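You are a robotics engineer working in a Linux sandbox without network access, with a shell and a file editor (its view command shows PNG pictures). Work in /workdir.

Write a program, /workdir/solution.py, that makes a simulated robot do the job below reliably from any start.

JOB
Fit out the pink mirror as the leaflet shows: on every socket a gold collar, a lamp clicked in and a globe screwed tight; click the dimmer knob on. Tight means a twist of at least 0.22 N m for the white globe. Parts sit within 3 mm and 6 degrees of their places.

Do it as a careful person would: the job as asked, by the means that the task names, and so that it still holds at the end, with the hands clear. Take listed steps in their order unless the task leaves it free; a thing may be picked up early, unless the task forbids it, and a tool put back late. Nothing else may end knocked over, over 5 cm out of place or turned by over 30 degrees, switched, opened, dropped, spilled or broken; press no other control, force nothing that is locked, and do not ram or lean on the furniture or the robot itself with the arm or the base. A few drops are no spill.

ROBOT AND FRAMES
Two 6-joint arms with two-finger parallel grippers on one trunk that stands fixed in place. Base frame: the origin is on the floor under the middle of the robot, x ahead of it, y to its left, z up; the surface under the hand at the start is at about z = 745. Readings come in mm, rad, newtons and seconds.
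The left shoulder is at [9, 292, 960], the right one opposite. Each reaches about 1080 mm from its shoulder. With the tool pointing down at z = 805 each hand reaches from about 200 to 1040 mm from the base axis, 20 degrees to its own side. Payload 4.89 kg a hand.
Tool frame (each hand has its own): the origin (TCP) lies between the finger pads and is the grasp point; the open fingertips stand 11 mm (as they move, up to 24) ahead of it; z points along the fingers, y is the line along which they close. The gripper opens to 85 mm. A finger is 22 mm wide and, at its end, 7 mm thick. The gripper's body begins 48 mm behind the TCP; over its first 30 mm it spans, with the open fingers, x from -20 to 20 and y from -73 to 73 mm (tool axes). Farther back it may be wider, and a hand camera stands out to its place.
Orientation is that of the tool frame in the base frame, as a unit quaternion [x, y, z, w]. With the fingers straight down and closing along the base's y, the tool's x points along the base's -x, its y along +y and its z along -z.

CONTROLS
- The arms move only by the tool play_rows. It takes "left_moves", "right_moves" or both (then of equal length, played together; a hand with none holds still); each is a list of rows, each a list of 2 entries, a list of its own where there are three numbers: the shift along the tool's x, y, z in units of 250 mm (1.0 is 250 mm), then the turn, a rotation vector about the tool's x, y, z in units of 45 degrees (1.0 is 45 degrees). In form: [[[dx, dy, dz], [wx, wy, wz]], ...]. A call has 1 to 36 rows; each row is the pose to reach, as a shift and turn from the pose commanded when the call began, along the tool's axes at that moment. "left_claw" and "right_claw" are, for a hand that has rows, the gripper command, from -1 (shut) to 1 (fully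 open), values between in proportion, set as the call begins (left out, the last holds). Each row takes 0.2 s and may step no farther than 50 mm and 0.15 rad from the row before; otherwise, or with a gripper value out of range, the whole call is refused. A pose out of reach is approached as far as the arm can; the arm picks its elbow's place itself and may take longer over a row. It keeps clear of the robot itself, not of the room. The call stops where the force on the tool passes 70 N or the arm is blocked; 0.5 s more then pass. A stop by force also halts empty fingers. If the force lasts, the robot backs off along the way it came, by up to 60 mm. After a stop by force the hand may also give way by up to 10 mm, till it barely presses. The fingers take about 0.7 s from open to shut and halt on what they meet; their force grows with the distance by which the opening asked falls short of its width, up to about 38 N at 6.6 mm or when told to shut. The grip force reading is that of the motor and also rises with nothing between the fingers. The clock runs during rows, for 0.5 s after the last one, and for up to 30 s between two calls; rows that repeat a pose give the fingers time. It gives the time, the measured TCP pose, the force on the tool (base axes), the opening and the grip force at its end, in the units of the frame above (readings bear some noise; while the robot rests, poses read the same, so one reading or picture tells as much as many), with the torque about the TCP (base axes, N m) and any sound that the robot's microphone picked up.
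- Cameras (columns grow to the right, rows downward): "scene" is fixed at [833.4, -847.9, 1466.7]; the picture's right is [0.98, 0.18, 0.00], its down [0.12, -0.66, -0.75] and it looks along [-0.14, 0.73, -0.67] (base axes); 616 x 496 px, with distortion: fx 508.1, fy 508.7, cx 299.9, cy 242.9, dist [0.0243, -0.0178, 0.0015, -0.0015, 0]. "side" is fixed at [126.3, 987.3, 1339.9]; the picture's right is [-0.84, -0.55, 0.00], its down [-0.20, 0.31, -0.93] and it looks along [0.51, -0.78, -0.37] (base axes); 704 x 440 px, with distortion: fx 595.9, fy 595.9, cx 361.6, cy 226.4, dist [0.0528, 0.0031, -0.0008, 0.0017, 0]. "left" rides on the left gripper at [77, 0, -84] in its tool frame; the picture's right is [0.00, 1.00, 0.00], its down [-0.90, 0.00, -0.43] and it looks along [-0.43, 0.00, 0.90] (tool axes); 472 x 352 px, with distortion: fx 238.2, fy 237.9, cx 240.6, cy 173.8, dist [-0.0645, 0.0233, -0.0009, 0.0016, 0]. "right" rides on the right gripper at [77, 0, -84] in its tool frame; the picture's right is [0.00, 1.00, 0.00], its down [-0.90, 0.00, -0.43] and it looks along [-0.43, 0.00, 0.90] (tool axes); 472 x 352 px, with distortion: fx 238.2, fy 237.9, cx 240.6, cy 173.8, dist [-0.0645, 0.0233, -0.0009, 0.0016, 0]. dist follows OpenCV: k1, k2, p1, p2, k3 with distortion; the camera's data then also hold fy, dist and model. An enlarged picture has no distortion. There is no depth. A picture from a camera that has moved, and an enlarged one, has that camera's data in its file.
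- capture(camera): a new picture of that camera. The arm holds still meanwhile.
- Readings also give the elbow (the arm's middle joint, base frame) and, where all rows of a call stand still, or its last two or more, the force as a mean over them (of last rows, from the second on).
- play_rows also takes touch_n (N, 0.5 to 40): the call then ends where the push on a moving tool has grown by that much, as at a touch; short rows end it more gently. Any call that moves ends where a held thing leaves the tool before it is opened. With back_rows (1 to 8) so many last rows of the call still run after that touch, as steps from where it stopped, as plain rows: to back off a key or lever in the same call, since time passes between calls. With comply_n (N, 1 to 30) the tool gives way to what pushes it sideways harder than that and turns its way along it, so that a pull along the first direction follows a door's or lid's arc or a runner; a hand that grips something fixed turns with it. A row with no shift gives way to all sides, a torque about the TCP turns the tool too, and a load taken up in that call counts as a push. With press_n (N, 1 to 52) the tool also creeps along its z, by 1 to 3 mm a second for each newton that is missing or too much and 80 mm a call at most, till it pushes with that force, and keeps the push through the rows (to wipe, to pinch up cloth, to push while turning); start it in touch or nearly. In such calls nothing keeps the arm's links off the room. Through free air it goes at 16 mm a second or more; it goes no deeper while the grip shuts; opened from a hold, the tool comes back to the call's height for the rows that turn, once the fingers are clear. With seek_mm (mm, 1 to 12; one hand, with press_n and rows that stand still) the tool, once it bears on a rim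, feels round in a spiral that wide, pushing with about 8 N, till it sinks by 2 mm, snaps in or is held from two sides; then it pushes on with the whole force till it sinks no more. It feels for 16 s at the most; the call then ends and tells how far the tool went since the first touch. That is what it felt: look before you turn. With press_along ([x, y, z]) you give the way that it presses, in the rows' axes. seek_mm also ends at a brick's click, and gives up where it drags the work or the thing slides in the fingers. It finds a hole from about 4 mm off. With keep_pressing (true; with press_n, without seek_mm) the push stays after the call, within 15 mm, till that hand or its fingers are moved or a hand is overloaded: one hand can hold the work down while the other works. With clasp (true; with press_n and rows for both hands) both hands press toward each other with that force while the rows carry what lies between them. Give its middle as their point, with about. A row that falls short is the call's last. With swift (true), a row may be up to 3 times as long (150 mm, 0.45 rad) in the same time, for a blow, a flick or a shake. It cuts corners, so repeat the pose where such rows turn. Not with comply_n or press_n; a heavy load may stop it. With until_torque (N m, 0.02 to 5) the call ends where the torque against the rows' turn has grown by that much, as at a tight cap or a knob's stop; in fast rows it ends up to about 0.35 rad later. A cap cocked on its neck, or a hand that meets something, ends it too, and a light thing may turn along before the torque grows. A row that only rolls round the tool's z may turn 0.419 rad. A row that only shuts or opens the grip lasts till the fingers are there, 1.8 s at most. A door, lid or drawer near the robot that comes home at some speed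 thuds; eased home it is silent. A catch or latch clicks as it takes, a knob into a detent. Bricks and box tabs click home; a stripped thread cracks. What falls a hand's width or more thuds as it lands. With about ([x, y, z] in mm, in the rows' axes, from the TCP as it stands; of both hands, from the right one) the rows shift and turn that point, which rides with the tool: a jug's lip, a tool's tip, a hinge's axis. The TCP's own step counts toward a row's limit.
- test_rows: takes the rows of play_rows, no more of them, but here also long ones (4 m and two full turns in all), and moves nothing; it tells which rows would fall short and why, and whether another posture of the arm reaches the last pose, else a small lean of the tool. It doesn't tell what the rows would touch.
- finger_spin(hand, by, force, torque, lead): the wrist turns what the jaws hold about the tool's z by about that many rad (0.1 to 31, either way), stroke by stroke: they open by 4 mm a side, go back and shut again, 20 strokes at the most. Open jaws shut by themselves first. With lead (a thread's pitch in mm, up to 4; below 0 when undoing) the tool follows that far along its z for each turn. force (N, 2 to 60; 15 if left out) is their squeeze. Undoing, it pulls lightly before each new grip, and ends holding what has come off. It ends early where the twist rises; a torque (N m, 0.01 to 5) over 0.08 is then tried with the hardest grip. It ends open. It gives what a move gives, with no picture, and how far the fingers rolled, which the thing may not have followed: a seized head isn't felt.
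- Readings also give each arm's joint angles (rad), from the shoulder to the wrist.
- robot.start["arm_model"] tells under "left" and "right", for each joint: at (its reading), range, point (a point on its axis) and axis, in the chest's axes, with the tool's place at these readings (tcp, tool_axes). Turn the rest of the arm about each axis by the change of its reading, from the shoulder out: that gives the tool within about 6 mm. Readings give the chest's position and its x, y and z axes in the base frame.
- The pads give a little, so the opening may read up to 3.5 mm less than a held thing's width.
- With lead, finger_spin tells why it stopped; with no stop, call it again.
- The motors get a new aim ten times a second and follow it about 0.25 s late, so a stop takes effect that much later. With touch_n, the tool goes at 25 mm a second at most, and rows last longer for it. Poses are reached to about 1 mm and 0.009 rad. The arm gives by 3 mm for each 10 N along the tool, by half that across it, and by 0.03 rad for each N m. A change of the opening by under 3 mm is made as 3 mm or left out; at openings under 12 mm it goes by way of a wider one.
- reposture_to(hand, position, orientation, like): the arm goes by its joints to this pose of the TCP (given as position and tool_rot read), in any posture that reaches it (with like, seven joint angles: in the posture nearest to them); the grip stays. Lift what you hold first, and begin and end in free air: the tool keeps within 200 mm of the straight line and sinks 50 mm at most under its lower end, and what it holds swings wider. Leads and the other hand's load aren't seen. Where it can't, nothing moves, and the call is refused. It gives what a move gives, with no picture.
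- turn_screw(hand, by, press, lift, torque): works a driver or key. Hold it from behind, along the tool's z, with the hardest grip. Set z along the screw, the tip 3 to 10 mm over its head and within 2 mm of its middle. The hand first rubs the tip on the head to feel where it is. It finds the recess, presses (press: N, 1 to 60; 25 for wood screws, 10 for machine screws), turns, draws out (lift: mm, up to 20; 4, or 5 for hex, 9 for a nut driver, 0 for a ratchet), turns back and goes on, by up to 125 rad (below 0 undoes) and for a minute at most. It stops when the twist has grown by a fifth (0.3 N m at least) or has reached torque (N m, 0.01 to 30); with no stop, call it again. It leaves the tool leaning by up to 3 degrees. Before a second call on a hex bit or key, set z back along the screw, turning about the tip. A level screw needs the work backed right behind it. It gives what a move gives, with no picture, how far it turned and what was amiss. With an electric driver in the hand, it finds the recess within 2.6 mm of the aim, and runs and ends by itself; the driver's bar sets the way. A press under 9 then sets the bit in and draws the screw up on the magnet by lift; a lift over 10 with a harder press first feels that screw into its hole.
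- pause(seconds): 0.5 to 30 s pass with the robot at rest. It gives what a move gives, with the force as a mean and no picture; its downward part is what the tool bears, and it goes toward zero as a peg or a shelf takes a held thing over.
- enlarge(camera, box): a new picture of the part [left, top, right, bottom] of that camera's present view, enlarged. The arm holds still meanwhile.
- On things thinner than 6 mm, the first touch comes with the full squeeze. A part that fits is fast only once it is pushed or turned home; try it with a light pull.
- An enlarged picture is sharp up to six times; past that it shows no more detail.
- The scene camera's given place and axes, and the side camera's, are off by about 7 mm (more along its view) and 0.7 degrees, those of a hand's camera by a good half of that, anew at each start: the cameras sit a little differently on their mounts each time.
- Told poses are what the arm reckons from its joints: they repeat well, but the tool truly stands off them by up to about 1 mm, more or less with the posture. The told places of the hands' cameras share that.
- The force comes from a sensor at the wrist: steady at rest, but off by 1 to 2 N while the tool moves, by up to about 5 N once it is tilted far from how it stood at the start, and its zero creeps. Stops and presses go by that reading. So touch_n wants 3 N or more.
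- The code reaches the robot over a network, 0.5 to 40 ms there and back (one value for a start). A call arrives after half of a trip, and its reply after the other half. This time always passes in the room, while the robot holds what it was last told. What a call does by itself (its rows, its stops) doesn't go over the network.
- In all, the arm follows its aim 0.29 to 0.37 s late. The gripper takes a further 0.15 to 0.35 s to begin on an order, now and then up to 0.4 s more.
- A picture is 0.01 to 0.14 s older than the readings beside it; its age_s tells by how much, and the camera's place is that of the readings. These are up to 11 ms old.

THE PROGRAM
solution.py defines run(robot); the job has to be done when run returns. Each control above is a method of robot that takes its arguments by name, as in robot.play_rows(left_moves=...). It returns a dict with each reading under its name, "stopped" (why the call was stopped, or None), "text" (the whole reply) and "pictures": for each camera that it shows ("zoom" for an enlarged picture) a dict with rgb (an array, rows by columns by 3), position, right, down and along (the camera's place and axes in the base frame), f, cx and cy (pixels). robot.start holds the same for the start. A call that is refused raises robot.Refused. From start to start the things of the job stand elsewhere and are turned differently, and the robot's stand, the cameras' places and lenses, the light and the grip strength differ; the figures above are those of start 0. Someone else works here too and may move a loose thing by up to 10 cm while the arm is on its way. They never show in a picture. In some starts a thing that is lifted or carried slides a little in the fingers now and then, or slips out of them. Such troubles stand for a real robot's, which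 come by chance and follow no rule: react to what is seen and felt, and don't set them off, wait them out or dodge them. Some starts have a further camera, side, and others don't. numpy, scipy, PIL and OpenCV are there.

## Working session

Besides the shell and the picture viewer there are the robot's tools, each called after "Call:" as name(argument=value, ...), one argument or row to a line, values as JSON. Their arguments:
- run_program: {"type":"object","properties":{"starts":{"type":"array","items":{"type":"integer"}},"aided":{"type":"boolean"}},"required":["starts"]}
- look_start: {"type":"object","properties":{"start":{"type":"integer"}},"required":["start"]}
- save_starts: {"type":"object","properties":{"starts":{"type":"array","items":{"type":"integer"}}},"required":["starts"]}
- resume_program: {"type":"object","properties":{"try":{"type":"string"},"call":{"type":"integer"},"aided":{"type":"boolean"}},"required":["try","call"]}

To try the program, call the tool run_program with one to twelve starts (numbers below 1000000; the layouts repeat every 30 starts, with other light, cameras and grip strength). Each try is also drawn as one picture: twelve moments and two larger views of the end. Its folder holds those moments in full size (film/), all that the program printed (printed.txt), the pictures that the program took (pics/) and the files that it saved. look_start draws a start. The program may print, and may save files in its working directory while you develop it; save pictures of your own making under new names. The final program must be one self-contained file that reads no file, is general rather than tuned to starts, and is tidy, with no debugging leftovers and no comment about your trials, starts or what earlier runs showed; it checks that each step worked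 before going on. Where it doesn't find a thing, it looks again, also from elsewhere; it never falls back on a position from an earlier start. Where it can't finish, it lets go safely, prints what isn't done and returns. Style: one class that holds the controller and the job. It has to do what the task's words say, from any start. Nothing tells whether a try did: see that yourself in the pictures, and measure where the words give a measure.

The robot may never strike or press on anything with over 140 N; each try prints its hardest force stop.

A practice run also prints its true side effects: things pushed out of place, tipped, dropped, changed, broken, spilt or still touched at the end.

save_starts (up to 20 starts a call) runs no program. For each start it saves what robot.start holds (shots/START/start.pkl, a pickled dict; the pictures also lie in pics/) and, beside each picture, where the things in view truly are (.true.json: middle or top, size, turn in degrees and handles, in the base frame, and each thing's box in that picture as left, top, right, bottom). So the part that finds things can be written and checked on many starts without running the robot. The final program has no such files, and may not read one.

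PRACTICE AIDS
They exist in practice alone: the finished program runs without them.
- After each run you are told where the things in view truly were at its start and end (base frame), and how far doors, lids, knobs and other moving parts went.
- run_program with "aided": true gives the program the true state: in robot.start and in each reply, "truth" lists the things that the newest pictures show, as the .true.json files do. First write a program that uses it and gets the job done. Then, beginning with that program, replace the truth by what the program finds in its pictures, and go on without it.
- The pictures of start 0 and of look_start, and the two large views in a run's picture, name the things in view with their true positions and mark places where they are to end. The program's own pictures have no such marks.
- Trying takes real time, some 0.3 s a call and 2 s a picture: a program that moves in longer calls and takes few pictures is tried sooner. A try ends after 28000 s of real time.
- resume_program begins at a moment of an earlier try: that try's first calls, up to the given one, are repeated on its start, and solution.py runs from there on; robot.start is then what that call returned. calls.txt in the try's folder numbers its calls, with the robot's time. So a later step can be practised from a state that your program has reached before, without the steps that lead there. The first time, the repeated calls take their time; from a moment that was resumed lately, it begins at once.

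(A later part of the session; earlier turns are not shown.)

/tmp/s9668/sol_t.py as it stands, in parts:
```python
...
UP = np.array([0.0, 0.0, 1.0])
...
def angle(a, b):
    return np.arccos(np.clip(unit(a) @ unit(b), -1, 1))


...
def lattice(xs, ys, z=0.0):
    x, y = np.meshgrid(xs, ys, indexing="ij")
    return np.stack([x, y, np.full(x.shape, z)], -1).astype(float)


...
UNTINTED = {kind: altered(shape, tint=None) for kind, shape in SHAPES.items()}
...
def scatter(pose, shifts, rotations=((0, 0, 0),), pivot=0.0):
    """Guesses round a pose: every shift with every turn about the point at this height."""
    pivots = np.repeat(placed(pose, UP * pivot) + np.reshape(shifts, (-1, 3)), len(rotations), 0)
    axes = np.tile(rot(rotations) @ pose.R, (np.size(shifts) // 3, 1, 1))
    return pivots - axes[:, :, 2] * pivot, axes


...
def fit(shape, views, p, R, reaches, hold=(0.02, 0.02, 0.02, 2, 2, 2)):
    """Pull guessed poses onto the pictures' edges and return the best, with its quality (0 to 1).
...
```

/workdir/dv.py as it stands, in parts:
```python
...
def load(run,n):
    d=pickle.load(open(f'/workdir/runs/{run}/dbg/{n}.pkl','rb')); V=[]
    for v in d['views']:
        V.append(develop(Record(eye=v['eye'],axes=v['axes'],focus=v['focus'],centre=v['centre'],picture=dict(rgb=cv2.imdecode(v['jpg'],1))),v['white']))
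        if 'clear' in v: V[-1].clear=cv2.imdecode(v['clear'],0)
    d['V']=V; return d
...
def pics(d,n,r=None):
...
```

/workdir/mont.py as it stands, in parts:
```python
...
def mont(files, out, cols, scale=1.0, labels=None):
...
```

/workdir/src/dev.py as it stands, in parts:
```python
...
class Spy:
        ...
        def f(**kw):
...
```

```bash
cd /workdir && awk '/fit_one knob/{f=1} f' runs/040_start164/log.txt | cut -c1-200 | grep -v "park<\|back_off"
```

```text
@t1179 r1549 fit_one knob vacant [6] known 1 ck 1179.2
  #749 t1186.5 r2.6 travel<look_down r n9 claw=1.0 p[497.4, -439.2, 915.6] F[0.3, 0.1, 0.5] T0.01 w85.1/0 q-0.41  
  #751 t1188.0 r1.3 travel<look_down r n4 claw=1.0 p[491.3, -349.8, 916.5] F[0.3, -0.3, 0.6] T-0.01 w85.1/0 q-0.21  
  STOCK130 k[ 467 -400  761] 0 q0.64
@t1188 r1559 pick knob [ 466.9 -400.   761.4] tilt 0 right fit cost -0.3 lean 0 open 38 place 6
  #753 t1190.2 r2.3 travel<pick r n6 claw=-0.11 p[467.5, -400.4, 827.9] F[0.1, -0.6, 0.9] T0.03 w38.3/0 q-0.28  
  FIT131 pick knob q0.64 d[-0.1  0.1 -0. ] tilt0.1
  #755 t1192.9 r3.4 feel<pick r n10 touch_n=5 p[467.2, -400.0, 780.7] F[-0.1, 0.5, 0.8] T0.01 w38.3/0 q-0.28  
  #756 t1194.1 r1.8 set_grip<close_on r n1 claw=-1.0 p[467.2, -400.0, 780.7] F[0.1, 0.4, 0.8] T0.01 w24.8/34 q-0.28  
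  #757 t1195.0 r1.3 pick<pick r n1  p[467.0, -399.5, 825.1] F[0.1, 0.1, 0.2] T-0.01 w24.8/34 q-0.28  
@t1195 r1568 held right [ 0.4 -0.  27.3] axis [  0.    0.  -57.3] blade 180
@t1195 r1568 install right 6 ck 1195.0
  #758 t1197.9 r5.6 travel<hover r n11  p[534.8, -78.9, 909.3] F[0.4, 0.1, 0.3] T0.02 w24.8/34 q-0.23  
  FIT132 hover SHAFT q0.56 d[-1.3  0.   0. ] tilt0.0
  FIT133 has_slid knob q0.45 d[-1.7 -0.3  5.9] tilt21.5
@t1198 r1575 held right [ 2.   0.7 21.2] axis [ 21.   -0.1 -53.3] blade 180
@t1198 r1575 SLID
  #761 t1199.8 r3.9 settle<line_up r n6  p[526.3, -84.9, 818.7] F[-0.1, -0.8, 4.8] T-0.05 w24.8/34 q-0.19  
  #762 t1200.8 r2.9 settle<line_up r n2  p[525.4, -85.1, 817.4] F[2.0, 0.5, 0.8] T-0.03 w24.8/34 q-0.19  
@t1201 r1582 middle [517.1 -90.2 795.4] off [-0.6  0.   0. ]
  short 13.9
  #763 t1202.0 r3.9 feel<lower r n9 touch_n=5 p[525.5, -85.2, 816.9] F[1.2, -0.2, 0.6] T-0.03 w24.8/34 q-0.19 row 3 (right) force on the tool changed by as much as  
  short 13.5
  #764 t1205.0 r8.4 press<click_in r n12 press_n=25 p[526.4, -84.4, 812.5] F[-1.7, -2.4, 24.1] T-0.06 w24.5/34 q-0.19  
  #765 t1205.8 r2.3 press<click_in r n1  p[526.4, -84.4, 812.5] F[1.3, -0.7, 8.3] T-0.01 w24.5/34 q-0.19  
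  #766 t1212.3 r20.9 press<click_in r n12 press_n=30 seek_mm=4 p[526.2, -84.3, 812.4] F[0.4, -0.8, 1.9] T-0.02 w24.5/34 q-0.17 row 12 (right hand): it sank and bears again, or is held from tw ['the ri
  #767 t1213.1 r2.0 press<click_in r n1  p[526.2, -84.3, 812.5] F[0.4, -1.2, 0.8] T-0.03 w24.5/33 q-0.17  
  short 9.1
  #768 t1214.0 r2.0 install<install r n1  p[526.3, -84.4, 857.5] F[0.7, -0.4, 0.2] T-0.05 w24.5/34 q-0.17  
  #769 t1216.4 r2.9 travel<hover r n9  p[526.4, -71.8, 909.9] F[0.0, 0.1, 0.1] T0.02 w24.5/34 q-0.70  
  FIT134 hover SHAFT q0.71 d[-0.6  0.1  0. ] tilt0.0
  FIT135 has_slid knob q0.73 d[-0.4 -0.  -2.4] tilt22.4
@t1216 r1626 held right [ 2.3  1.1 23.4] axis [ -0.8  -0.3 -57.3] blade 180
@t1216 r1626 SLID
  #772 t1218.1 r2.2 settle<line_up r n5  p[519.2, -89.1, 822.9] F[0.2, -0.2, 0.6] T0.03 w24.5/34 q-0.72  
  #773 t1219.2 r1.4 settle<line_up r n2  p[519.0, -88.8, 823.0] F[0.3, 0.2, 0.3] T0.02 w24.5/34 q-0.75  
@t1219 r1629 middle [517.2 -90.1 795.4] off [-0.3  0.1  0. ]
  short 15.2
  #774 t1221.8 r5.5 feel<lower r n10 touch_n=5 p[518.8, -88.7, 808.0] F[0.4, 0.1, 0.9] T0.02 w24.5/34 q-0.75 row 10 (right) force on the tool changed by as much as 
  short 0.2
  #775 t1224.8 r12.5 press<click_in r n12 press_n=25 p[519.0, -88.6, 807.8] F[-4.9, -2.6, 25.4] T0.0 w24.5/33 q-0.75  
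  #776 t1225.6 r4.9 press<click_in r n1  p[519.0, -88.6, 807.9] F[-1.5, -0.9, 10.6] T0.02 w24.5/34 q-0.75  
  #777 t1231.1 r25.5 press<click_in r n12 press_n=30 seek_mm=4 p[518.7, -89.1, 808.0] F[0.4, 0.3, 2.8] T0.05 w24.5/34 q-0.76 row 12 (right hand): it sank and bears again, or is held from tw ['the righ
  #778 t1232.0 r2.8 press<click_in r n1  p[518.7, -89.1, 808.1] F[0.1, 0.1, 1.2] T0.03 w24.5/34 q-0.76  
  short 0.3
  #779 t1234.2 r8.1 feel<click_in r n8 touch_n=5 p[518.5, -89.2, 815.1] F[0.2, -0.3, 0.0] T0.01 w24.5/34 q-0.76  
  #780 t1235.0 r5.0 install<install r n1  p[518.4, -89.5, 860.3] F[0.7, -0.2, 0.2] T0.01 w24.5/34 q-0.76  
  #781 t1237.8 r4.1 travel<hover r n11  p[537.3, -88.3, 909.7] F[0.1, -0.1, 0.4] T0.0 w24.5/34 q0.24  
  FIT136 hover SHAFT q0.54 d[-0.3  0.2  0. ] tilt0.0
  FIT137 has_slid knob q0.78 d[-0.5 -0.7 -0.1] tilt0.3
@t1238 r1699 held right [ 2.9  0.5 23.2] axis [ -1.1  -0.1 -57.3] blade 180
  #784 t1239.6 r2.1 settle<line_up r n5  p[519.5, -90.4, 822.8] F[-0.1, -0.1, 0.7] T0.01 w24.5/34 q0.25  
  #785 t1240.6 r1.1 settle<line_up r n2  p[519.6, -90.5, 822.9] F[0.4, 0.1, 0.2] T0.02 w24.5/34 q0.26  
@t1241 r1702 middle [517.2 -90.  795.4] off [-0.1  0.1  0. ]
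  short 15.2
  #786 t1243.2 r5.8 feel<lower r n10 touch_n=5 p[520.2, -90.1, 808.0] F[0.5, 0.3, 1.4] T0.01 w24.5/34 q0.26 row 10 (right) force on the tool changed by as much as 
  short 0.3
  #787 t1246.2 r11.8 press<click_in r n12 press_n=25 p[520.3, -90.1, 807.8] F[-4.7, -2.8, 24.6] T0.01 w24.5/34 q0.26  
  #788 t1247.0 r2.7 press<click_in r n1  p[520.3, -90.1, 807.9] F[-1.9, -1.2, 10.7] T0.03 w24.5/34 q0.26  
  #789 t1252.5 r27.7 press<click_in r n12 press_n=30 seek_mm=4 p[519.3, -90.8, 808.1] F[0.5, 0.4, 2.3] T-0.01 w24.5/34 q0.26 row 12 (right hand): it sank and bears again, or is held from tw ['the righ
  #790 t1253.3 r6.5 press<click_in r n1  p[519.1, -90.9, 808.1] F[0.3, 0.5, 1.2] T0.0 w24.5/33 q0.26  
  short 0.4
  #791 t1255.5 r7.0 feel<click_in r n8 touch_n=5 p[519.1, -91.1, 815.6] F[0.3, 0.5, 0.2] T0.0 w24.5/34 q0.26  
  #792 t1256.3 r1.7 install<install r n1  p[519.0, -91.3, 860.6] F[0.5, 0.3, 0.4] T0.0 w24.5/34 q0.26  
@t1256 r1765 TROUBLE RuntimeError the knob did not go home
  #793 t1258.7 r6.1 travel<set_down r n9  p[413.8, -89.5, 813.5] F[0.2, 0.0, 0.4] T0.01 w24.5/33 q-0.29  
  #794 t1261.6 r6.7 feel<set_down r n15 touch_n=5 p[415.3, -90.3, 769.0] F[1.2, 0.8, 1.3] T0.03 w24.5/34 q-0.29 row 12 (right) force on the tool changed by as much as 
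  #795 t1262.4 r1.5 set_down<free_hands r n1  p[415.3, -90.3, 769.0] F[0.6, 0.5, 1.2] T0.02 w24.5/34 q-0.29  
  #796 t1263.8 r2.8 set_grip<let_go r n1 claw=-0.12 p[416.3, -89.8, 769.1] F[0.5, 0.2, 0.2] T0.02 w37.3/0 q-0.29  
@t1265 r1784 fit_one knob vacant [6] known 1 ck 1264.8
  #798 t1267.3 r3.6 travel<look_down r n9 claw=1.0 p[463.6, -80.3, 907.0] F[0.1, -0.2, 0.6] T0.02 w85.1/0 q-0.80  
  #800 t1269.2 r2.0 travel<look_down r n6 claw=1.0 p[377.9, -52.1, 906.2] F[0.4, 0.3, 0.6] T0.0 w85.1/0 q-0.66  
  STOCK138 k[414 -90 752] 0 q0.58
@t1269 r1792 pick knob [414.  -90.4 752.4] tilt 0 right fit cost -0.3 lean 0 open 38 place 6
  #802 t1272.3 r2.7 travel<pick r n9 claw=-0.11 p[413.2, -90.4, 819.9] F[0.6, 0.2, 0.5] T0.01 w38.3/0 q-0.32  
  FIT139 pick knob q0.65 d[-0.2 -0.2 -0. ] tilt0.2
  #804 t1275.0 r3.0 feel<pick r n10 touch_n=5 p[414.3, -90.9, 771.2] F[0.4, 0.2, 0.8] T0.03 w38.3/0 q-0.32  
  #805 t1276.2 r1.8 set_grip<close_on r n1 claw=-1.0 p[414.4, -90.9, 771.2] F[0.4, 0.3, 0.9] T0.03 w24.5/34 q-0.32  
  #806 t1277.0 r1.5 pick<pick r n1  p[413.2, -90.2, 815.6] F[0.5, 0.0, -0.4] T0.0 w24.5/34 q-0.32  
@t1277 r1801 held right [ 0.2  0.  26.8] axis [ -0.1  -0.  -57.3] blade -135
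@t1277 r1801 install right 6 ck 1277.0
  #807 t1279.1 r3.0 travel<hover r n7  p[524.8, -71.5, 910.2] F[0.2, 0.7, 0.4] T0.02 w24.5/33 q-0.71  
  FIT140 hover SHAFT q0.64 d[-0.6 -0.6  0. ] tilt0.0
  FIT141 has_slid knob q0.47 d[-1.8 -1.8  6.8] tilt22.7
@t1279 r1806 held right [ 2.6  0.8 19.8] axis [ 22.1  -0.3 -52.9] blade -133
@t1279 r1806 SLID
  #810 t1281.0 r5.2 settle<line_up r n6  p[521.3, -82.4, 817.6] F[1.2, -2.5, 1.2] T0.01 w24.5/34 q-0.58  
  #811 t1282.0 r4.0 settle<line_up r n2  p[521.6, -82.2, 817.1] F[1.3, -3.6, 3.2] T0.01 w24.5/34 q-0.59  
@t1282 r1815 middle [516.8 -90.7 795.4] off [-0.3 -0.3  0. ]
  short 15.5
  #812 t1283.1 r3.9 feel<lower r n10 touch_n=5 p[521.8, -82.4, 816.4] F[0.5, -0.7, 1.4] T-0.02 w24.5/34 q-0.59 row 3 (right) force on the tool changed by as much as  
  short 14.8
  #813 t1286.1 r9.9 press<click_in r n12 press_n=25 p[522.4, -81.4, 812.8] F[-1.3, -3.5, 24.3] T-0.05 w24.5/34 q-0.59  
  #814 t1287.0 r2.9 press<click_in r n1  p[522.4, -81.5, 812.9] F[2.0, -1.1, 9.1] T-0.03 w24.5/34 q-0.59  
  #815 t1292.6 r20.4 press<click_in r n12 press_n=30 seek_mm=4 p[522.8, -82.7, 812.9] F[0.0, -0.7, 2.5] T-0.03 w24.5/35 q-0.61 row 12 (right hand): it sank and bears again, or is held from tw ['the ri
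  #816 t1293.4 r2.5 press<click_in r n1  p[522.8, -82.7, 812.9] F[0.5, -0.7, 1.5] T-0.02 w24.5/34 q-0.61  
  short 11.2
  #817 t1294.2 r2.1 install<install r n1  p[522.9, -83.1, 858.2] F[-0.2, -0.5, 0.2] T0.01 w24.5/34 q-0.60  
  #818 t1297.2 r5.6 travel<hover r n12  p[537.2, -88.3, 909.8] F[0.3, 0.2, 0.4] T0.01 w24.5/34 q0.25  
  FIT142 hover SHAFT q0.49 d[-0.1 -1.   0. ] tilt0.0
  FIT143 has_slid knob q0.62 d[-2.9 -0.7  4.1] tilt2.8
@t1297 r1863 held right [ 5.7  0.4 15.5] axis [ 24.6  -0.7 -51.7] blade -132
@t1297 r1863 SLID
  #821 t1299.4 r5.1 settle<line_up r n7  p[529.4, -90.1, 812.9] F[-0.7, -0.7, 6.8] T0.0 w24.5/34 q0.20  
  #822 t1300.4 r4.2 settle<line_up r n2  p[529.4, -90.1, 812.9] F[1.8, 0.0, 9.6] T-0.03 w24.5/34 q0.20  
@t1300 r1873 middle [517.  -91.4 795.4] off [-0.  -0.5  0. ]
  short 16.9
  #823 t1301.5 r3.6 feel<lower r n10 touch_n=5 p[529.4, -90.1, 813.0] F[0.7, -0.4, 2.0] T-0.01 w24.5/34 q0.20 row 3 (right) force on the tool changed by as much as  
  short 17.0
  #824 t1304.5 r10.2 press<click_in r n12 press_n=25 p[529.4, -90.0, 812.7] F[-1.4, -1.8, 24.9] T-0.02 w24.5/34 q0.20  
  #825 t1305.3 r3.2 press<click_in r n1  p[529.3, -90.1, 812.8] F[1.9, 0.2, 6.3] T-0.01 w24.5/34 q0.20  
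  #826 t1312.0 r33.9 press<click_in r n12 press_n=30 seek_mm=4 p[529.8, -89.5, 812.7] F[1.9, -1.4, 2.5] T0.01 w24.5/34 q0.21 row 12 (right hand): it sank and bears again, or is held from tw ['the righ
  #827 t1312.8 r3.5 press<click_in r n1  p[529.9, -89.5, 812.8] F[0.9, -0.8, 1.3] T-0.01 w24.5/34 q0.21  
  short 17.1
  #828 t1313.6 r2.2 install<install r n1  p[530.0, -89.9, 858.4] F[0.9, -1.1, -0.5] T-0.06 w24.5/34 q0.20  
  #829 t1316.0 r3.1 travel<hover r n9  p[533.6, -79.4, 910.1] F[0.2, -0.2, 0.3] T0.03 w24.5/34 q-0.23  
  FIT144 hover SHAFT q0.56 d[ 0.3 -0.8  0. ] tilt0.0
  FIT145 has_slid knob q0.68 d[0.  0.  0.6] tilt1.5
@t1316 r1933 held right [ 5.7  0.4 14.7] axis [ 26.   -0.8 -51.1] blade -132
@t1316 r1933 TROUBLE RuntimeError the knob has tipped in the fingers
  #832 t1318.2 r2.6 travel<set_down r n6  p[421.6, -72.0, 815.5] F[1.0, -0.9, 0.5] T-0.08 w24.5/34 q-0.19  
  #833 t1320.9 r3.1 feel<set_down r n14 touch_n=5 p[421.3, -72.4, 771.6] F[0.8, -0.8, 1.6] T-0.03 w24.5/33 q-0.19 row 11 (right) force on the tool changed by as much as 
  #834 t1321.7 r0.8 set_down<free_hands r n1  p[421.2, -72.4, 771.6] F[0.7, -1.1, 1.5] T-0.05 w24.5/34 q-0.19  
  #835 t1322.9 r1.1 set_grip<let_go r n1 claw=-0.12 p[421.2, -72.5, 771.6] F[0.4, -1.0, 1.3] T-0.02 w37.3/0 q-0.19  
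@t1324 r1942 fit_one knob vacant [6] known 1 ck 1324.0
  #837 t1326.8 r1.8 travel<look_down r n11 claw=1.0 p[463.9, -69.1, 906.2] F[0.0, 0.6, 0.3] T0.02 w85.1/0 q-0.80  
  #839 t1328.7 r1.4 travel<look_down r n6 claw=1.0 p[378.2, -41.9, 906.6] F[0.0, -0.1, 0.7] T0.02 w85.1/0 q-0.67  
  STOCK146 k[411 -87 752] 0 q0.58
@t1329 r1946 pick knob [410.6 -87.  752.4] tilt 0 right fit cost -0.3 lean 0 open 38 place 6
  #841 t1331.7 r2.0 travel<pick r n9 claw=-0.11 p[410.2, -86.8, 819.1] F[0.5, 0.0, 0.3] T0.03 w38.0/0 q-0.30  
  FIT147 pick knob q0.64 d[-0.1  0.1 -0. ] tilt0.1
  #843 t1334.4 r1.7 feel<pick r n10 touch_n=5 p[410.4, -87.3, 771.4] F[-0.3, 0.5, 1.0] T0.02 w38.0/0 q-0.31  
  #844 t1335.6 r1.0 set_grip<close_on r n1 claw=-1.0 p[410.5, -87.3, 771.6] F[-0.1, 0.5, 1.1] T0.03 w24.5/34 q-0.31  
  #845 t1336.5 r1.0 pick<pick r n1  p[410.0, -87.8, 816.0] F[0.4, 0.8, 0.5] T0.0 w24.5/34 q-0.31  
@t1336 r1952 held right [-0.3 -0.  27.2] axis [  0.1   0.1 -57.3] blade -135
@t1336 r1952 install right 6 ck 1336.5
  #846 t1338.5 r2.8 travel<hover r n7  p[525.9, -74.0, 908.9] F[-0.1, 0.5, 0.4] T0.01 w24.5/34 q-0.72  
  FIT148 hover SHAFT q0.67 d[ 0.  -0.4  0. ] tilt0.0
  FIT149 has_slid knob q0.73 d[-0.6  0.4 -0.4] tilt0.6
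@t1338 r1956 held right [-0.4  0.7 27.3] axis [ -0.2  -0.3 -57.3] blade -135
  #849 t1340.2 r2.0 settle<line_up r n5  p[516.7, -93.2, 827.0] F[0.2, 0.1, 1.1] T0.03 w24.5/34 q-0.74  
  #850 t1341.2 r1.3 settle<line_up r n2  p[517.9, -91.7, 826.1] F[0.5, 0.1, 0.7] T0.02 w24.5/34 q-0.74  
@t1341 r1960 middle [517.2 -91.7 795.4] off [ 0.  -0.2  0. ]
  short 14.4
  #851 t1343.8 r5.5 feel<lower r n9 touch_n=5 p[517.5, -91.8, 811.7] F[0.5, 0.6, 1.4] T0.02 w24.5/33 q-0.74 row 9 (right) force on the tool changed by as much as  
  short -0.0
  #852 t1346.8 r9.8 press<click_in r n12 press_n=25 p[517.8, -92.1, 810.3] F[-5.2, -2.9, 25.3] T0.0 w24.5/34 q-0.74  ['heard: snap']
  #853 t1347.6 r2.5 press<click_in r n1  p[517.8, -92.1, 810.3] F[-1.0, -1.3, 8.4] T0.03 w24.5/34 q-0.74  
  #854 t1349.2 r2.9 set_grip<let_go r n1 claw=-0.12 p[517.7, -92.1, 810.3] F[0.5, 0.2, 0.7] T0.02 w37.3/0 q-0.74  
@t1350 r1981 DONE
  #856 t1355.1 r3.3 park r n16  p[451.9, -738.7, 957.8] F[-0.1, 0.1, 0.7] T0.01 w37.3/0 q-0.27  
```

```bash
cd /workdir && cat dv.py | head -40; python3 dv.py 040_start164 133 135 137 141 143 149
```

```text
"""dv.py run n1 n2 ... : montage of debug fits"""
import sys; sys.path.insert(0,'/workdir')
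from t_det import *
import sol_t
def load(run,n):
    d=pickle.load(open(f'/workdir/runs/{run}/dbg/{n}.pkl','rb')); V=[]
    for v in d['views']:
        V.append(develop(Record(eye=v['eye'],axes=v['axes'],focus=v['focus'],centre=v['centre'],picture=dict(rgb=cv2.imdecode(v['jpg'],1))),v['white']))
        if 'clear' in v: V[-1].clear=cv2.imdecode(v['clear'],0)
    d['V']=V; return d
def shape_of(n): return SHAPES.get(n) or getattr(sol_t,n)
def pics(d,n,r=None):
    out=[]
    for v in d['V']:
        im=v.picture['rgb'][:,:,::-1].copy()
        if d['who']=='stock':
            for t in d['things']: draw(im,v,t.kind,t)
        else: draw(im,v,'x',r or d['r'],shape_of(d['name']))
        cv2.putText(im,f"{n} {d['who']}",(4,16),0,.55,(0,255,255),1,cv2.LINE_AA); out.append(im)
    return out
if __name__=='__main__':
    ims=[]
    for a in sys.argv[2:]:
        for n in (range(int(a.split('-')[0]),int(a.split('-')[1])+1) if '-' in a else [int(a)]): ims+=pics(load(sys.argv[1],n),n)
    mont(ims,'v/a.png',min(4,len(ims)) if len(ims)<=12 else 5,1 if len(ims)<=12 else .8)
```

View /workdir/v/a.png

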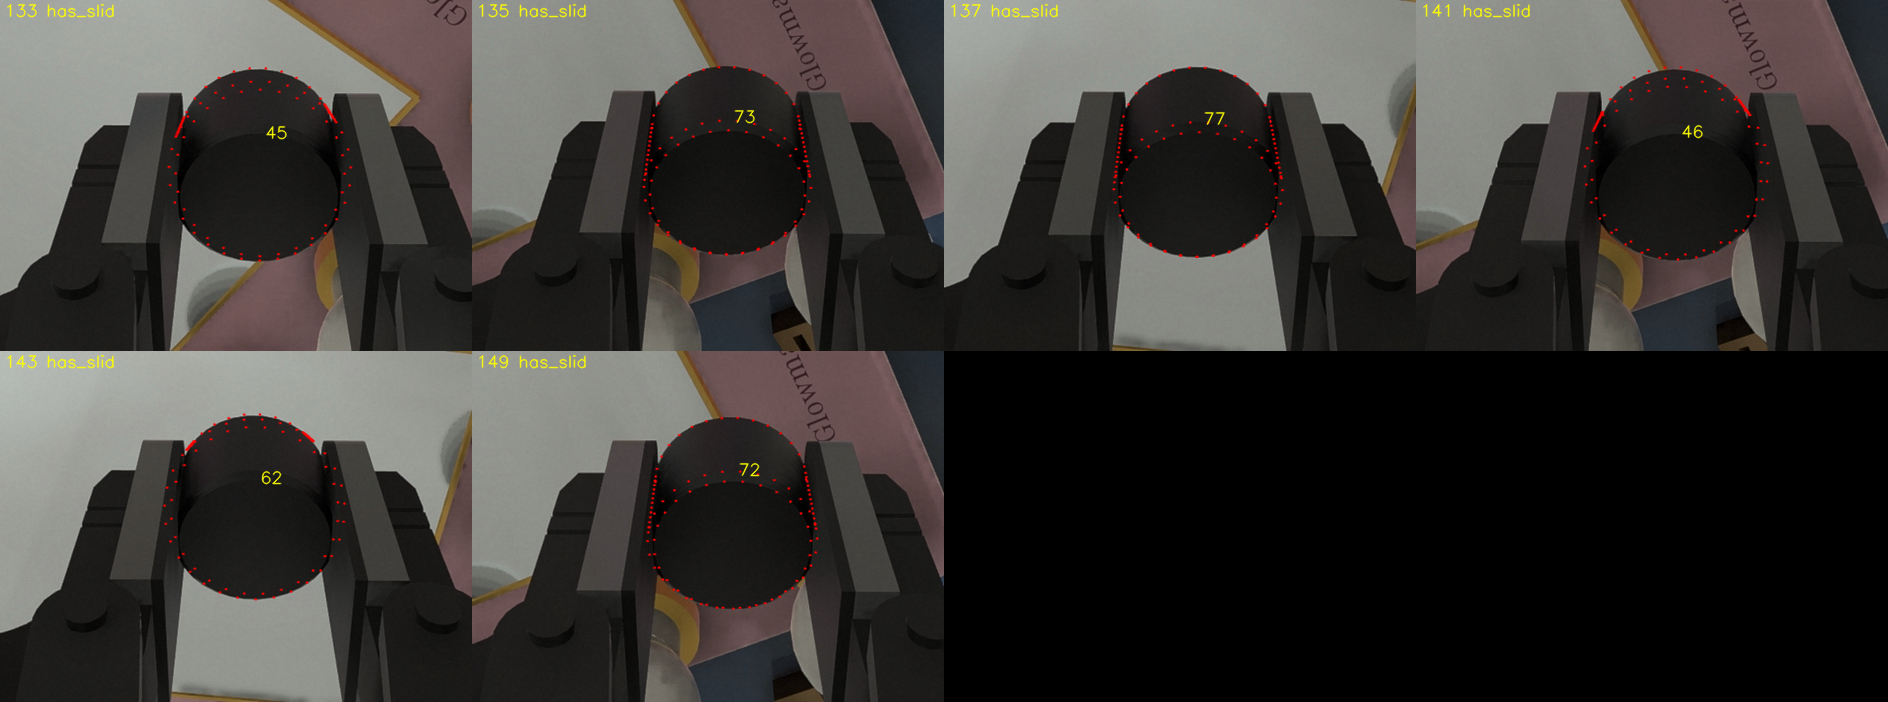

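```bash
cd /workdir && cat t_knob.py | head -30; cat t_det.py | head -30
```

```text
import sys,glob,re
from dv import *
sh=SHAPES['knob']
for L in sorted(glob.glob('runs/0[23]*/log.txt')):
    run=L.split('/')[1]; T=open(L).read().replace(',','')
    for m in re.finditer(r'STOCK(\d+) .*\n@t\d+ r\d+ pick knob \[(.*?)\] tilt (\d+)',T):
        n=int(m[1]); d=load(run,n); c=np.array(m[2].split(),float)
        t=min([t for t in d['things'] if t.kind=='knob'],key=lambda t:apart(t.core,c))
        j=MirrorFitter.__new__(MirrorFitter); j.level,j.mat,j.mirror=d['level'],d['mat'],d['mirror']
        fl=j.floor(t.core); eye=d['V'][0].eye
        osl=lambda h: eye+(t.core-eye)*(fl+h-eye[2])/(t.core-eye)[2]
        lv=fit(sh,d['V'],*guesses(sh,[(0,1,8)],osl),(5,3,1.5,.8),(0.02,0.02,300,2e4,2e4,2))
        l2=fit(sh,d['V'],*guesses(sh,sh.poses,osl),(5,3,1.5,.8),(0.02,0.02,300,2e4,2e4,2))
        rest=T[m.end():]; pk=re.search(r'pick knob q(\S+)',rest); hs=re.search(r'has_slid knob (q\S+) .* tilt(\S+)',rest)
        edge=j.floor(t.core,12.5)!=j.floor(t.core,-12.5)
        print(run,n,'edge' if edge else '    ','free tilt %s q%.2f h%.1f'%(m[3],t.quality,t.core[2]-fl),'| level q%.2f'%lv.quality,'| both q%.2f t%.0f'%(l2.quality,np.degrees(angle(l2.R[:,2],UP))),'| pick',pk[1],'slid',hs and hs.groups())
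import sys,pickle,time,os; sys.path.insert(0,'/workdir')
os.system('python3 /workdir/build.py dev && cp /workdir/solution.py /tmp/sol_t.py') if 0 else None
src=''.join(open(f'/workdir/src/{p}.py').read() for p in ('a_head','b_job','b_work'))
os.makedirs(f'/tmp/s{os.getpid()}',exist_ok=True); open(f'/tmp/s{os.getpid()}/sol_t.py','w').write(src); sys.path.insert(0,f'/tmp/s{os.getpid()}')
from sol_t import *
from mont import mont
from tr import truth
np.set_printoptions(precision=1,suppress=True,linewidth=200)
COL=dict(collar=(0,0,255),lamp=(255,0,255),globe=(0,0,255),knob=(0,255,0),holder=(255,255,0))
def draw(im,v,kind,t,shape=None):
    L,_,s=outline(shape or SHAPES[kind],(t.R.T@(v.eye-t.p))[None])[:3]
    for u in project(v,L[s>0]@t.R.T+t.p): cv2.circle(im,tuple((u*16).astype(int)),10,COL.get(kind,(0,0,255)),-1,cv2.LINE_AA,4)
    u=project(v,t.p).astype(int); cv2.putText(im,'%d'%(t.quality*100),tuple(u+[8,-8]),0,.55,(0,255,255),1,cv2.LINE_AA)
def job(D):
    j=MirrorFitter(Record(start=D['start']))
    for k in('arms','level','mat','mirror'): setattr(j,k,D[k])
    return j
def views(j,r): return [develop(place_camera(p,j.arms[r['hand']].mount),j.arms[r['hand']].white) for p in r['pics']]
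if __name__=='__main__':
    D=pickle.load(open(f'runs/{sys.argv[1]}/data.pkl','rb')); j=job(D); ims=[]
    a,b=map(int,sys.argv[2:4])
    for r in D['rec'][a:b]:
        V=views(j,r); j.things=[]; t0=time.time(); j.take_stock(V,r['centre'],r['half']); im=V[0].picture['rgb'][:,:,::-1].copy(); print('%.1f'%(time.time()-t0),end=' ')
        for t in j.things: draw(im,V[0],t.kind,t)
        ims.append(im)
    mont(ims,'v/a.png',4,1)
```

```bash
cd /workdir && cat > t_slid.py <<'E'
import sys,glob,re
from dv import *
N={}; rows=[]
for L in sorted(glob.glob('runs/0[34]*/log.txt')):
    run=L.split('/')[1]; T=open(L).read()
    if not os.path.isdir(f'runs/{run}/dbg'): continue
    for m in re.finditer(r'FIT(\d+) has_slid (\w+) q(\S+)',T):
        try: d=load(run,int(m[1]))
        except Exception: continue
        sh=UNTINTED[m[2]]; N[m[2]]=N.get(m[2],0)+1
        st=fit(sh,d['V'],d['p'][:1],d['R'][:1],(2,1,0.5),*d['hold'])
        mv=fit(sh,d['V'],d['p'],d['R'],d['reaches'],*d['hold'])
        dp=np.linalg.norm(st.p-mv.p); da=np.degrees(angle(st.R[:,2],mv.R[:,2]))
        rows.append((m[2],st.quality,mv.quality,dp,da))
        if dp>1.5 or da>3: print(run,m[1],m[2],'steady q%.2f d%s t%.0f | moved q%.2f d%s t%.0f'%(st.quality,st.p-d['p'][0],np.degrees(angle(st.R[:,2],d['R'][0][:,2])),mv.quality,mv.p-d['p'][0],np.degrees(angle(mv.R[:,2],d['R'][0][:,2]))))
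print(N)
for k in N: print(k,np.percentile([r[1] for r in rows if r[0]==k],[0,2,10,50,90]).round(2).tolist())
E
time python3 t_slid.py
```

```text
030_start62 53 lamp steady q0.20 d[-0. -1. -0.] t0 | moved q0.43 d[-3.1 -1.3 -0. ] t1
032_start103 76 lamp steady q0.23 d[-0.   1.2 -0. ] t1 | moved q0.55 d[ 4.9 -0.4  0. ] t2
036_start34 105 globe steady q0.48 d[ 1.5 -0.2 -0.2] t0 | moved q0.46 d[ 2.6 -1.2 -0.7] t2
036_start41 71 lamp steady q0.24 d[-0.7  1.1  0. ] t0 | moved q0.55 d[-2.   2.3 -0. ] t2
036_start41 91 lamp steady q0.31 d[-0.6  1.5 -0. ] t1 | moved q0.42 d[-2.  3. -0.] t2
037_start31 94 lamp steady q0.37 d[-0.9 -1.1 -0. ] t1 | moved q0.47 d[-2.2  0.2 -0. ] t2
037_start42 54 lamp steady q0.27 d[-0.5 -1.3 -0. ] t1 | moved q0.52 d[-1.6 -2.8 -0. ] t2
038_start48 104 globe steady q0.54 d[-0.2 -1.4  0.2] t1 | moved q0.65 d[-0.6 -3.   0.3] t3
038_start53 135 knob steady q0.58 d[0.4 0.3 2.9] t1 | moved q0.64 d[0.5 0.6 3.5] t8
038_start53 137 knob steady q0.63 d[-0.6 -0.1  0.4] t0 | moved q0.64 d[-4.4 -0.9  8.8] t21
038_start53 143 knob steady q0.33 d[-0.3  1.3 -1.7] t0 | moved q0.62 d[-1.1 -0.5 -0.6] t17
038_start57 104 globe steady q0.10 d[-0.5 -1.   1.3] t0 | moved q0.67 d[3.7 0.2 3. ] t3
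038_start57 137 knob steady q0.29 d[ 1.8  0.7 -2.7] t1 | moved q0.39 d[ 0.1 -0.5 -2. ] t19
038_start59 133 knob steady q0.69 d[-0.8  0.5  0. ] t0 | moved q0.47 d[-1.4 -0.6  0.7] t7
040_start150 137 knob steady q0.27 d[-2.1 -1.2  2.3] t1 | moved q0.62 d[ 6.1  4.1 -2.7] t24
040_start155 132 knob steady q0.12 d[-0.5 -0.8  0. ] t0 | moved q0.50 d[-1.5 -1.8 -5.5] t7
040_start158 63 lamp steady q0.16 d[ 0.   0.8 -0. ] t0 | moved q0.30 d[ 2.  1. -0.] t2
040_start160 95 lamp steady q0.14 d[1.1 0.9 0. ] t1 | moved q0.42 d[-0.1  2.5 -0. ] t2
040_start164 133 knob steady q0.72 d[-0.3  0.9  0.2] t0 | moved q0.47 d[-1.9 -0.5  6.4] t22
040_start164 135 knob steady q0.37 d[-0.9 -1.5  3.4] t1 | moved q0.72 d[-0.5 -0.1 -2.1] t22
040_start164 141 knob steady q0.70 d[-0.7  0.8 -0.2] t0 | moved q0.47 d[-1.8 -1.8  7.1] t23
040_start164 143 knob steady q0.48 d[-1.8 -0.5  2.2] t1 | moved q0.68 d[ 0.3 -0.8  6.7] t20
{'collar': 222, 'lamp': 243, 'globe': 222, 'knob': 46}
collar [0.55, 0.59, 0.63, 0.71, 0.8]
lamp [0.14, 0.24, 0.38, 0.46, 0.54]
globe [0.1, 0.47, 0.54, 0.7, 0.85]
knob [0.12, 0.25, 0.42, 0.74, 0.78]
real	0m21.656s
user	0m20.368s
sys	0m0.974s
```

```bash
cd /workdir && python3 - <<'E'
from dv import *
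ims=[]
for run,n in [('038_start53',133),('038_start53',135),('038_start53',137),('038_start53',139),('038_start53',143),('038_start57',137),('038_start59',133),('040_start150',135),('040_start150',137),('040_start155',132)]:
    try:
        d=load(run,n); im=pics(d,n)[0]; cv2.putText(im,run,(4,36),0,.55,(0,255,255),1,cv2.LINE_AA); ims.append(im)
    except Exception as e: print(run,n,e)
mont(ims,'v/a.png',4,1)
E
for r in 040_start150 040_start155 038_start57; do awk '/fit_one knob/{f=1} f' runs/$r/log.txt | cut -c1-150 | grep  "^@\|FIT\|short\|snap"; done
```

```text
@t1286 r1705 fit_one knob vacant [6] known 1 ck 1286.5
@t1296 r1721 pick knob [ 599.3 -321.1  760.1] tilt 0 right fit cost -0.3 lean 0 open 38 place 6
  FIT135 pick knob q0.37 d[ 0.9 -1.2  0. ] tilt0.0
@t1303 r1733 held right [ 0.3 -0.  27.1] axis [  0.    0.  -57.3] blade -165
@t1303 r1733 install right 6 ck 1303.4
  FIT136 hover SHAFT q0.73 d[-0.7  0.   0. ] tilt0.0
  FIT137 has_slid knob q0.64 d[ 6.2  4.1 -2.9] tilt24.6
@t1306 r1740 held right [-7.1  0.2 29.8] axis [ 23.9   0.  -52.1] blade -163
@t1306 r1740 SLID
@t1308 r1743 middle [668.7 -39.  795.3] off [-0.3  0.   0. ]
  short 15.6
  short 9.9
  #798 t1313.1 r10.7 press<click_in r n12 press_n=25 p[674.4, -35.7, 810.5] F[-5.4, 0.4, 23.7] T0.02 w24.8/32 q-0.15  ['heard: snap']
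@t1317 r1766 DONE
@t1198 r1588 fit_one knob vacant [6] known 1 ck 1197.9
@t1207 r1599 pick knob [ 565.8 -144.   761.6] tilt 0 right fit cost -0.3 lean 0 open 38 place 6
  FIT130 pick knob q0.74 d[ 0.   0.2 -0. ] tilt0.0
@t1214 r1609 held right [-0.1 -0.  26.4] axis [ -0.1   0.1 -57.3] blade -150
@t1214 r1609 install right 6 ck 1214.3
  FIT131 hover SHAFT q0.51 d[-1.1 -0.4  0. ] tilt0.0
  FIT132 has_slid knob q0.47 d[-1.4 -1.7 -5.6] tilt8.6
@t1217 r1616 held right [ 2.2 -0.2 31.8] axis [  8.5   0.2 -56.7] blade -150
@t1217 r1616 SLID
@t1219 r1620 middle [567.  108.8 795.6] off [-0.5 -0.2  0. ]
  short 15.1
  short 5.8
  #765 t1223.7 r12.8 press<click_in r n12 press_n=25 p[571.6, 113.5, 813.8] F[-4.3, -4.6, 23.0] T0.03 w24.3/38 q-0.17  ['heard: snap']
@t1227 r1646 DONE
@t1201 r1486 fit_one knob vacant [6] known 1 ck 1200.7
@t1209 r1496 pick knob [ 621.9 -352.8  763.6] tilt 20 right fit cost 2.9 lean 20 open 38 place 6
  FIT135 pick knob q0.28 d[-2.5 -2.3 -0. ] tilt0.1
@t1217 r1502 held right [-0.1 -0.  29.9] axis [ -0.1   0.  -57.3] blade -31
@t1217 r1502 install right 6 ck 1217.1
  FIT136 hover SHAFT q0.60 d[-1.4  1.6  0. ] tilt0.0
  FIT137 has_slid knob q0.43 d[ 2.   0.8 -4.2] tilt11.2
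@t1220 r1508 held right [-2.2 -0.4 33.9] axis [-11.1   1.7 -56.2] blade -32
@t1220 r1508 SLID
@t1222 r1509 middle [619.9 -37.2 795.4] off [-0.7  0.8  0. ]
  short 15.6
  short 10.2
@t1236 r1542 DONE
```

View /workdir/v/a.png

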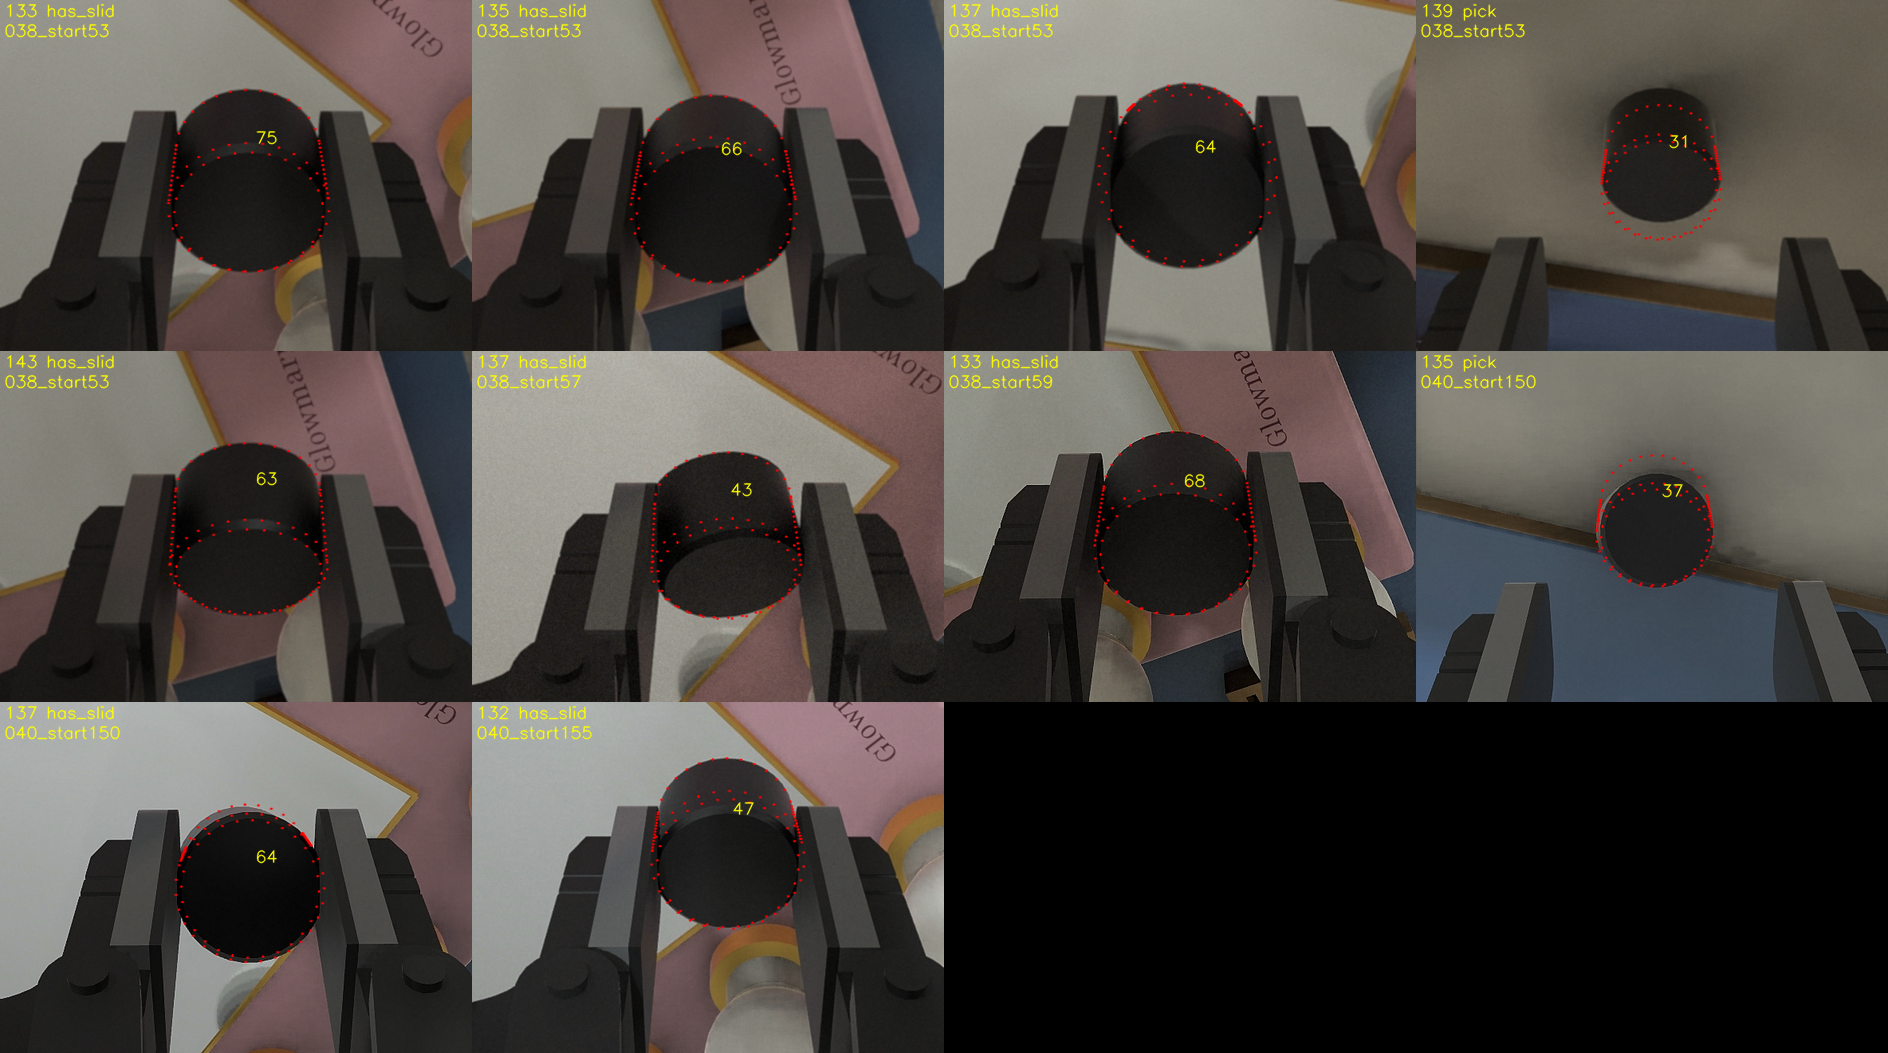

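```bash
cd /workdir && cat > t_slid2.py <<'E'
import sys,glob,re
from dv import *
ims=[]; N=0
for L in sorted(glob.glob('runs/0[34]*/log.txt')):
    run=L.split('/')[1]; T=open(L).read()
    if not os.path.isdir(f'runs/{run}/dbg'): continue
    for m in re.finditer(r'FIT(\d+) has_slid (knob|collar) q(\S+)',T):
        try: d=load(run,int(m[1]))
        except Exception: continue
        sh=UNTINTED[m[2]]; N+=1
        part=Record(p=d['p'][0],R=d['R'][0]); v=d['V'][0]
        ay=v.axes[:,0]; az=-UP; ax=np.cross(ay,az); axes=np.array([ax,ay,az])
        shifts=lattice([0,3,-3],[0,4])[...,:2]@axes[::2]
        fits=[fit(sh,d['V'],*scatter(part,shifts,[t*ay],sh.core),d['reaches'],*d['hold']) for t in (0,.15,-.15,.35,-.35)]
        new=max(fits,key=lambda e:e.quality-0.25*angle(e.R[:,2],UP)); old=d['r']
        dp=np.linalg.norm(new.p-old.p); da=np.degrees(angle(new.R[:,2],old.R[:,2]))
        if dp>1.5 or da>3 or angle(new.R[:,2],UP)>.07:
            print(run,m[1],m[2],'old q%.2f t%.0f | new q%.2f t%.0f d%s'%(old.quality,np.degrees(angle(old.R[:,2],UP)),new.quality,np.degrees(angle(new.R[:,2],UP)),new.p-old.p),[('%.2f/%.0f'%(f.quality,np.degrees(angle(f.R[:,2],UP)))) for f in fits])
            im=pics(d,m[1],new)[0]; cv2.putText(im,run,(4,36),0,.55,(0,255,255),1,cv2.LINE_AA); ims.append(im)
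print(N); mont(ims,'v/a.png',5,.8)
E
python3 t_slid2.py
```

```text
030_start62 148 knob old q0.46 t5 | new q0.76 t0 d[ 1.8  1.  -1.6] ['0.76/0', '0.53/5', '0.42/5', '0.25/20', '0.35/20']
038_start47 41 collar old q0.80 t6 | new q0.80 t6 d[ 0. -0. -0.] ['0.73/5', '0.80/6', '0.28/5', '0.25/16', '0.24/20']
038_start53 135 knob old q0.67 t8 | new q0.64 t8 d[-0. -0. -0.] ['0.61/1', '0.33/8', '0.64/8', '0.20/19', '0.40/19']
038_start53 137 knob old q0.65 t29 | new q0.63 t8 d[ 4.1  1.  -8.8] ['0.63/8', '0.56/1', '0.33/16', '0.28/11', '0.63/29']
038_start53 143 knob old q0.64 t17 | new q0.64 t16 d[ 0.2  0.3 -0.4] ['0.28/1', '0.53/11', '0.27/9', '0.64/16', '0.41/22']
038_start57 137 knob old q0.43 t11 | new q0.42 t11 d[-0. -0.  0.] ['0.25/1', '0.42/11', '0.31/9', '0.37/19', '0.20/21']
040_start150 137 knob old q0.64 t25 | new q0.62 t24 d[-0.1 -0.1  0. ] ['0.28/3', '0.25/9', '0.24/9', '0.22/22', '0.62/24']
040_start155 132 knob old q0.47 t9 | new q0.77 t0 d[ 0.2  0.2 -2. ] ['0.77/0', '0.59/7', '0.46/6', '0.36/19', '0.38/19']
040_start164 133 knob old q0.45 t21 | new q0.72 t0 d[ 1.5  1.2 -6. ] ['0.72/0', '0.54/7', '0.38/8', '0.22/19', '0.47/21']
040_start164 141 knob old q0.47 t23 | new q0.70 t0 d[ 1.1  2.6 -7.2] ['0.70/0', '0.51/6', '0.38/8', '0.23/19', '0.47/23']
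040_start164 143 knob old q0.62 t25 | new q0.69 t1 d[ 3.1  0.6 -8.5] ['0.56/24', '0.24/14', '0.33/31', '0.69/1', '0.65/42']
040_start164 145 knob old q0.68 t27 | new q0.66 t27 d[ 0.2  0.1 -0.5] ['0.66/27', '0.35/18', '0.37/34', '0.50/5', '0.62/44']
268
```

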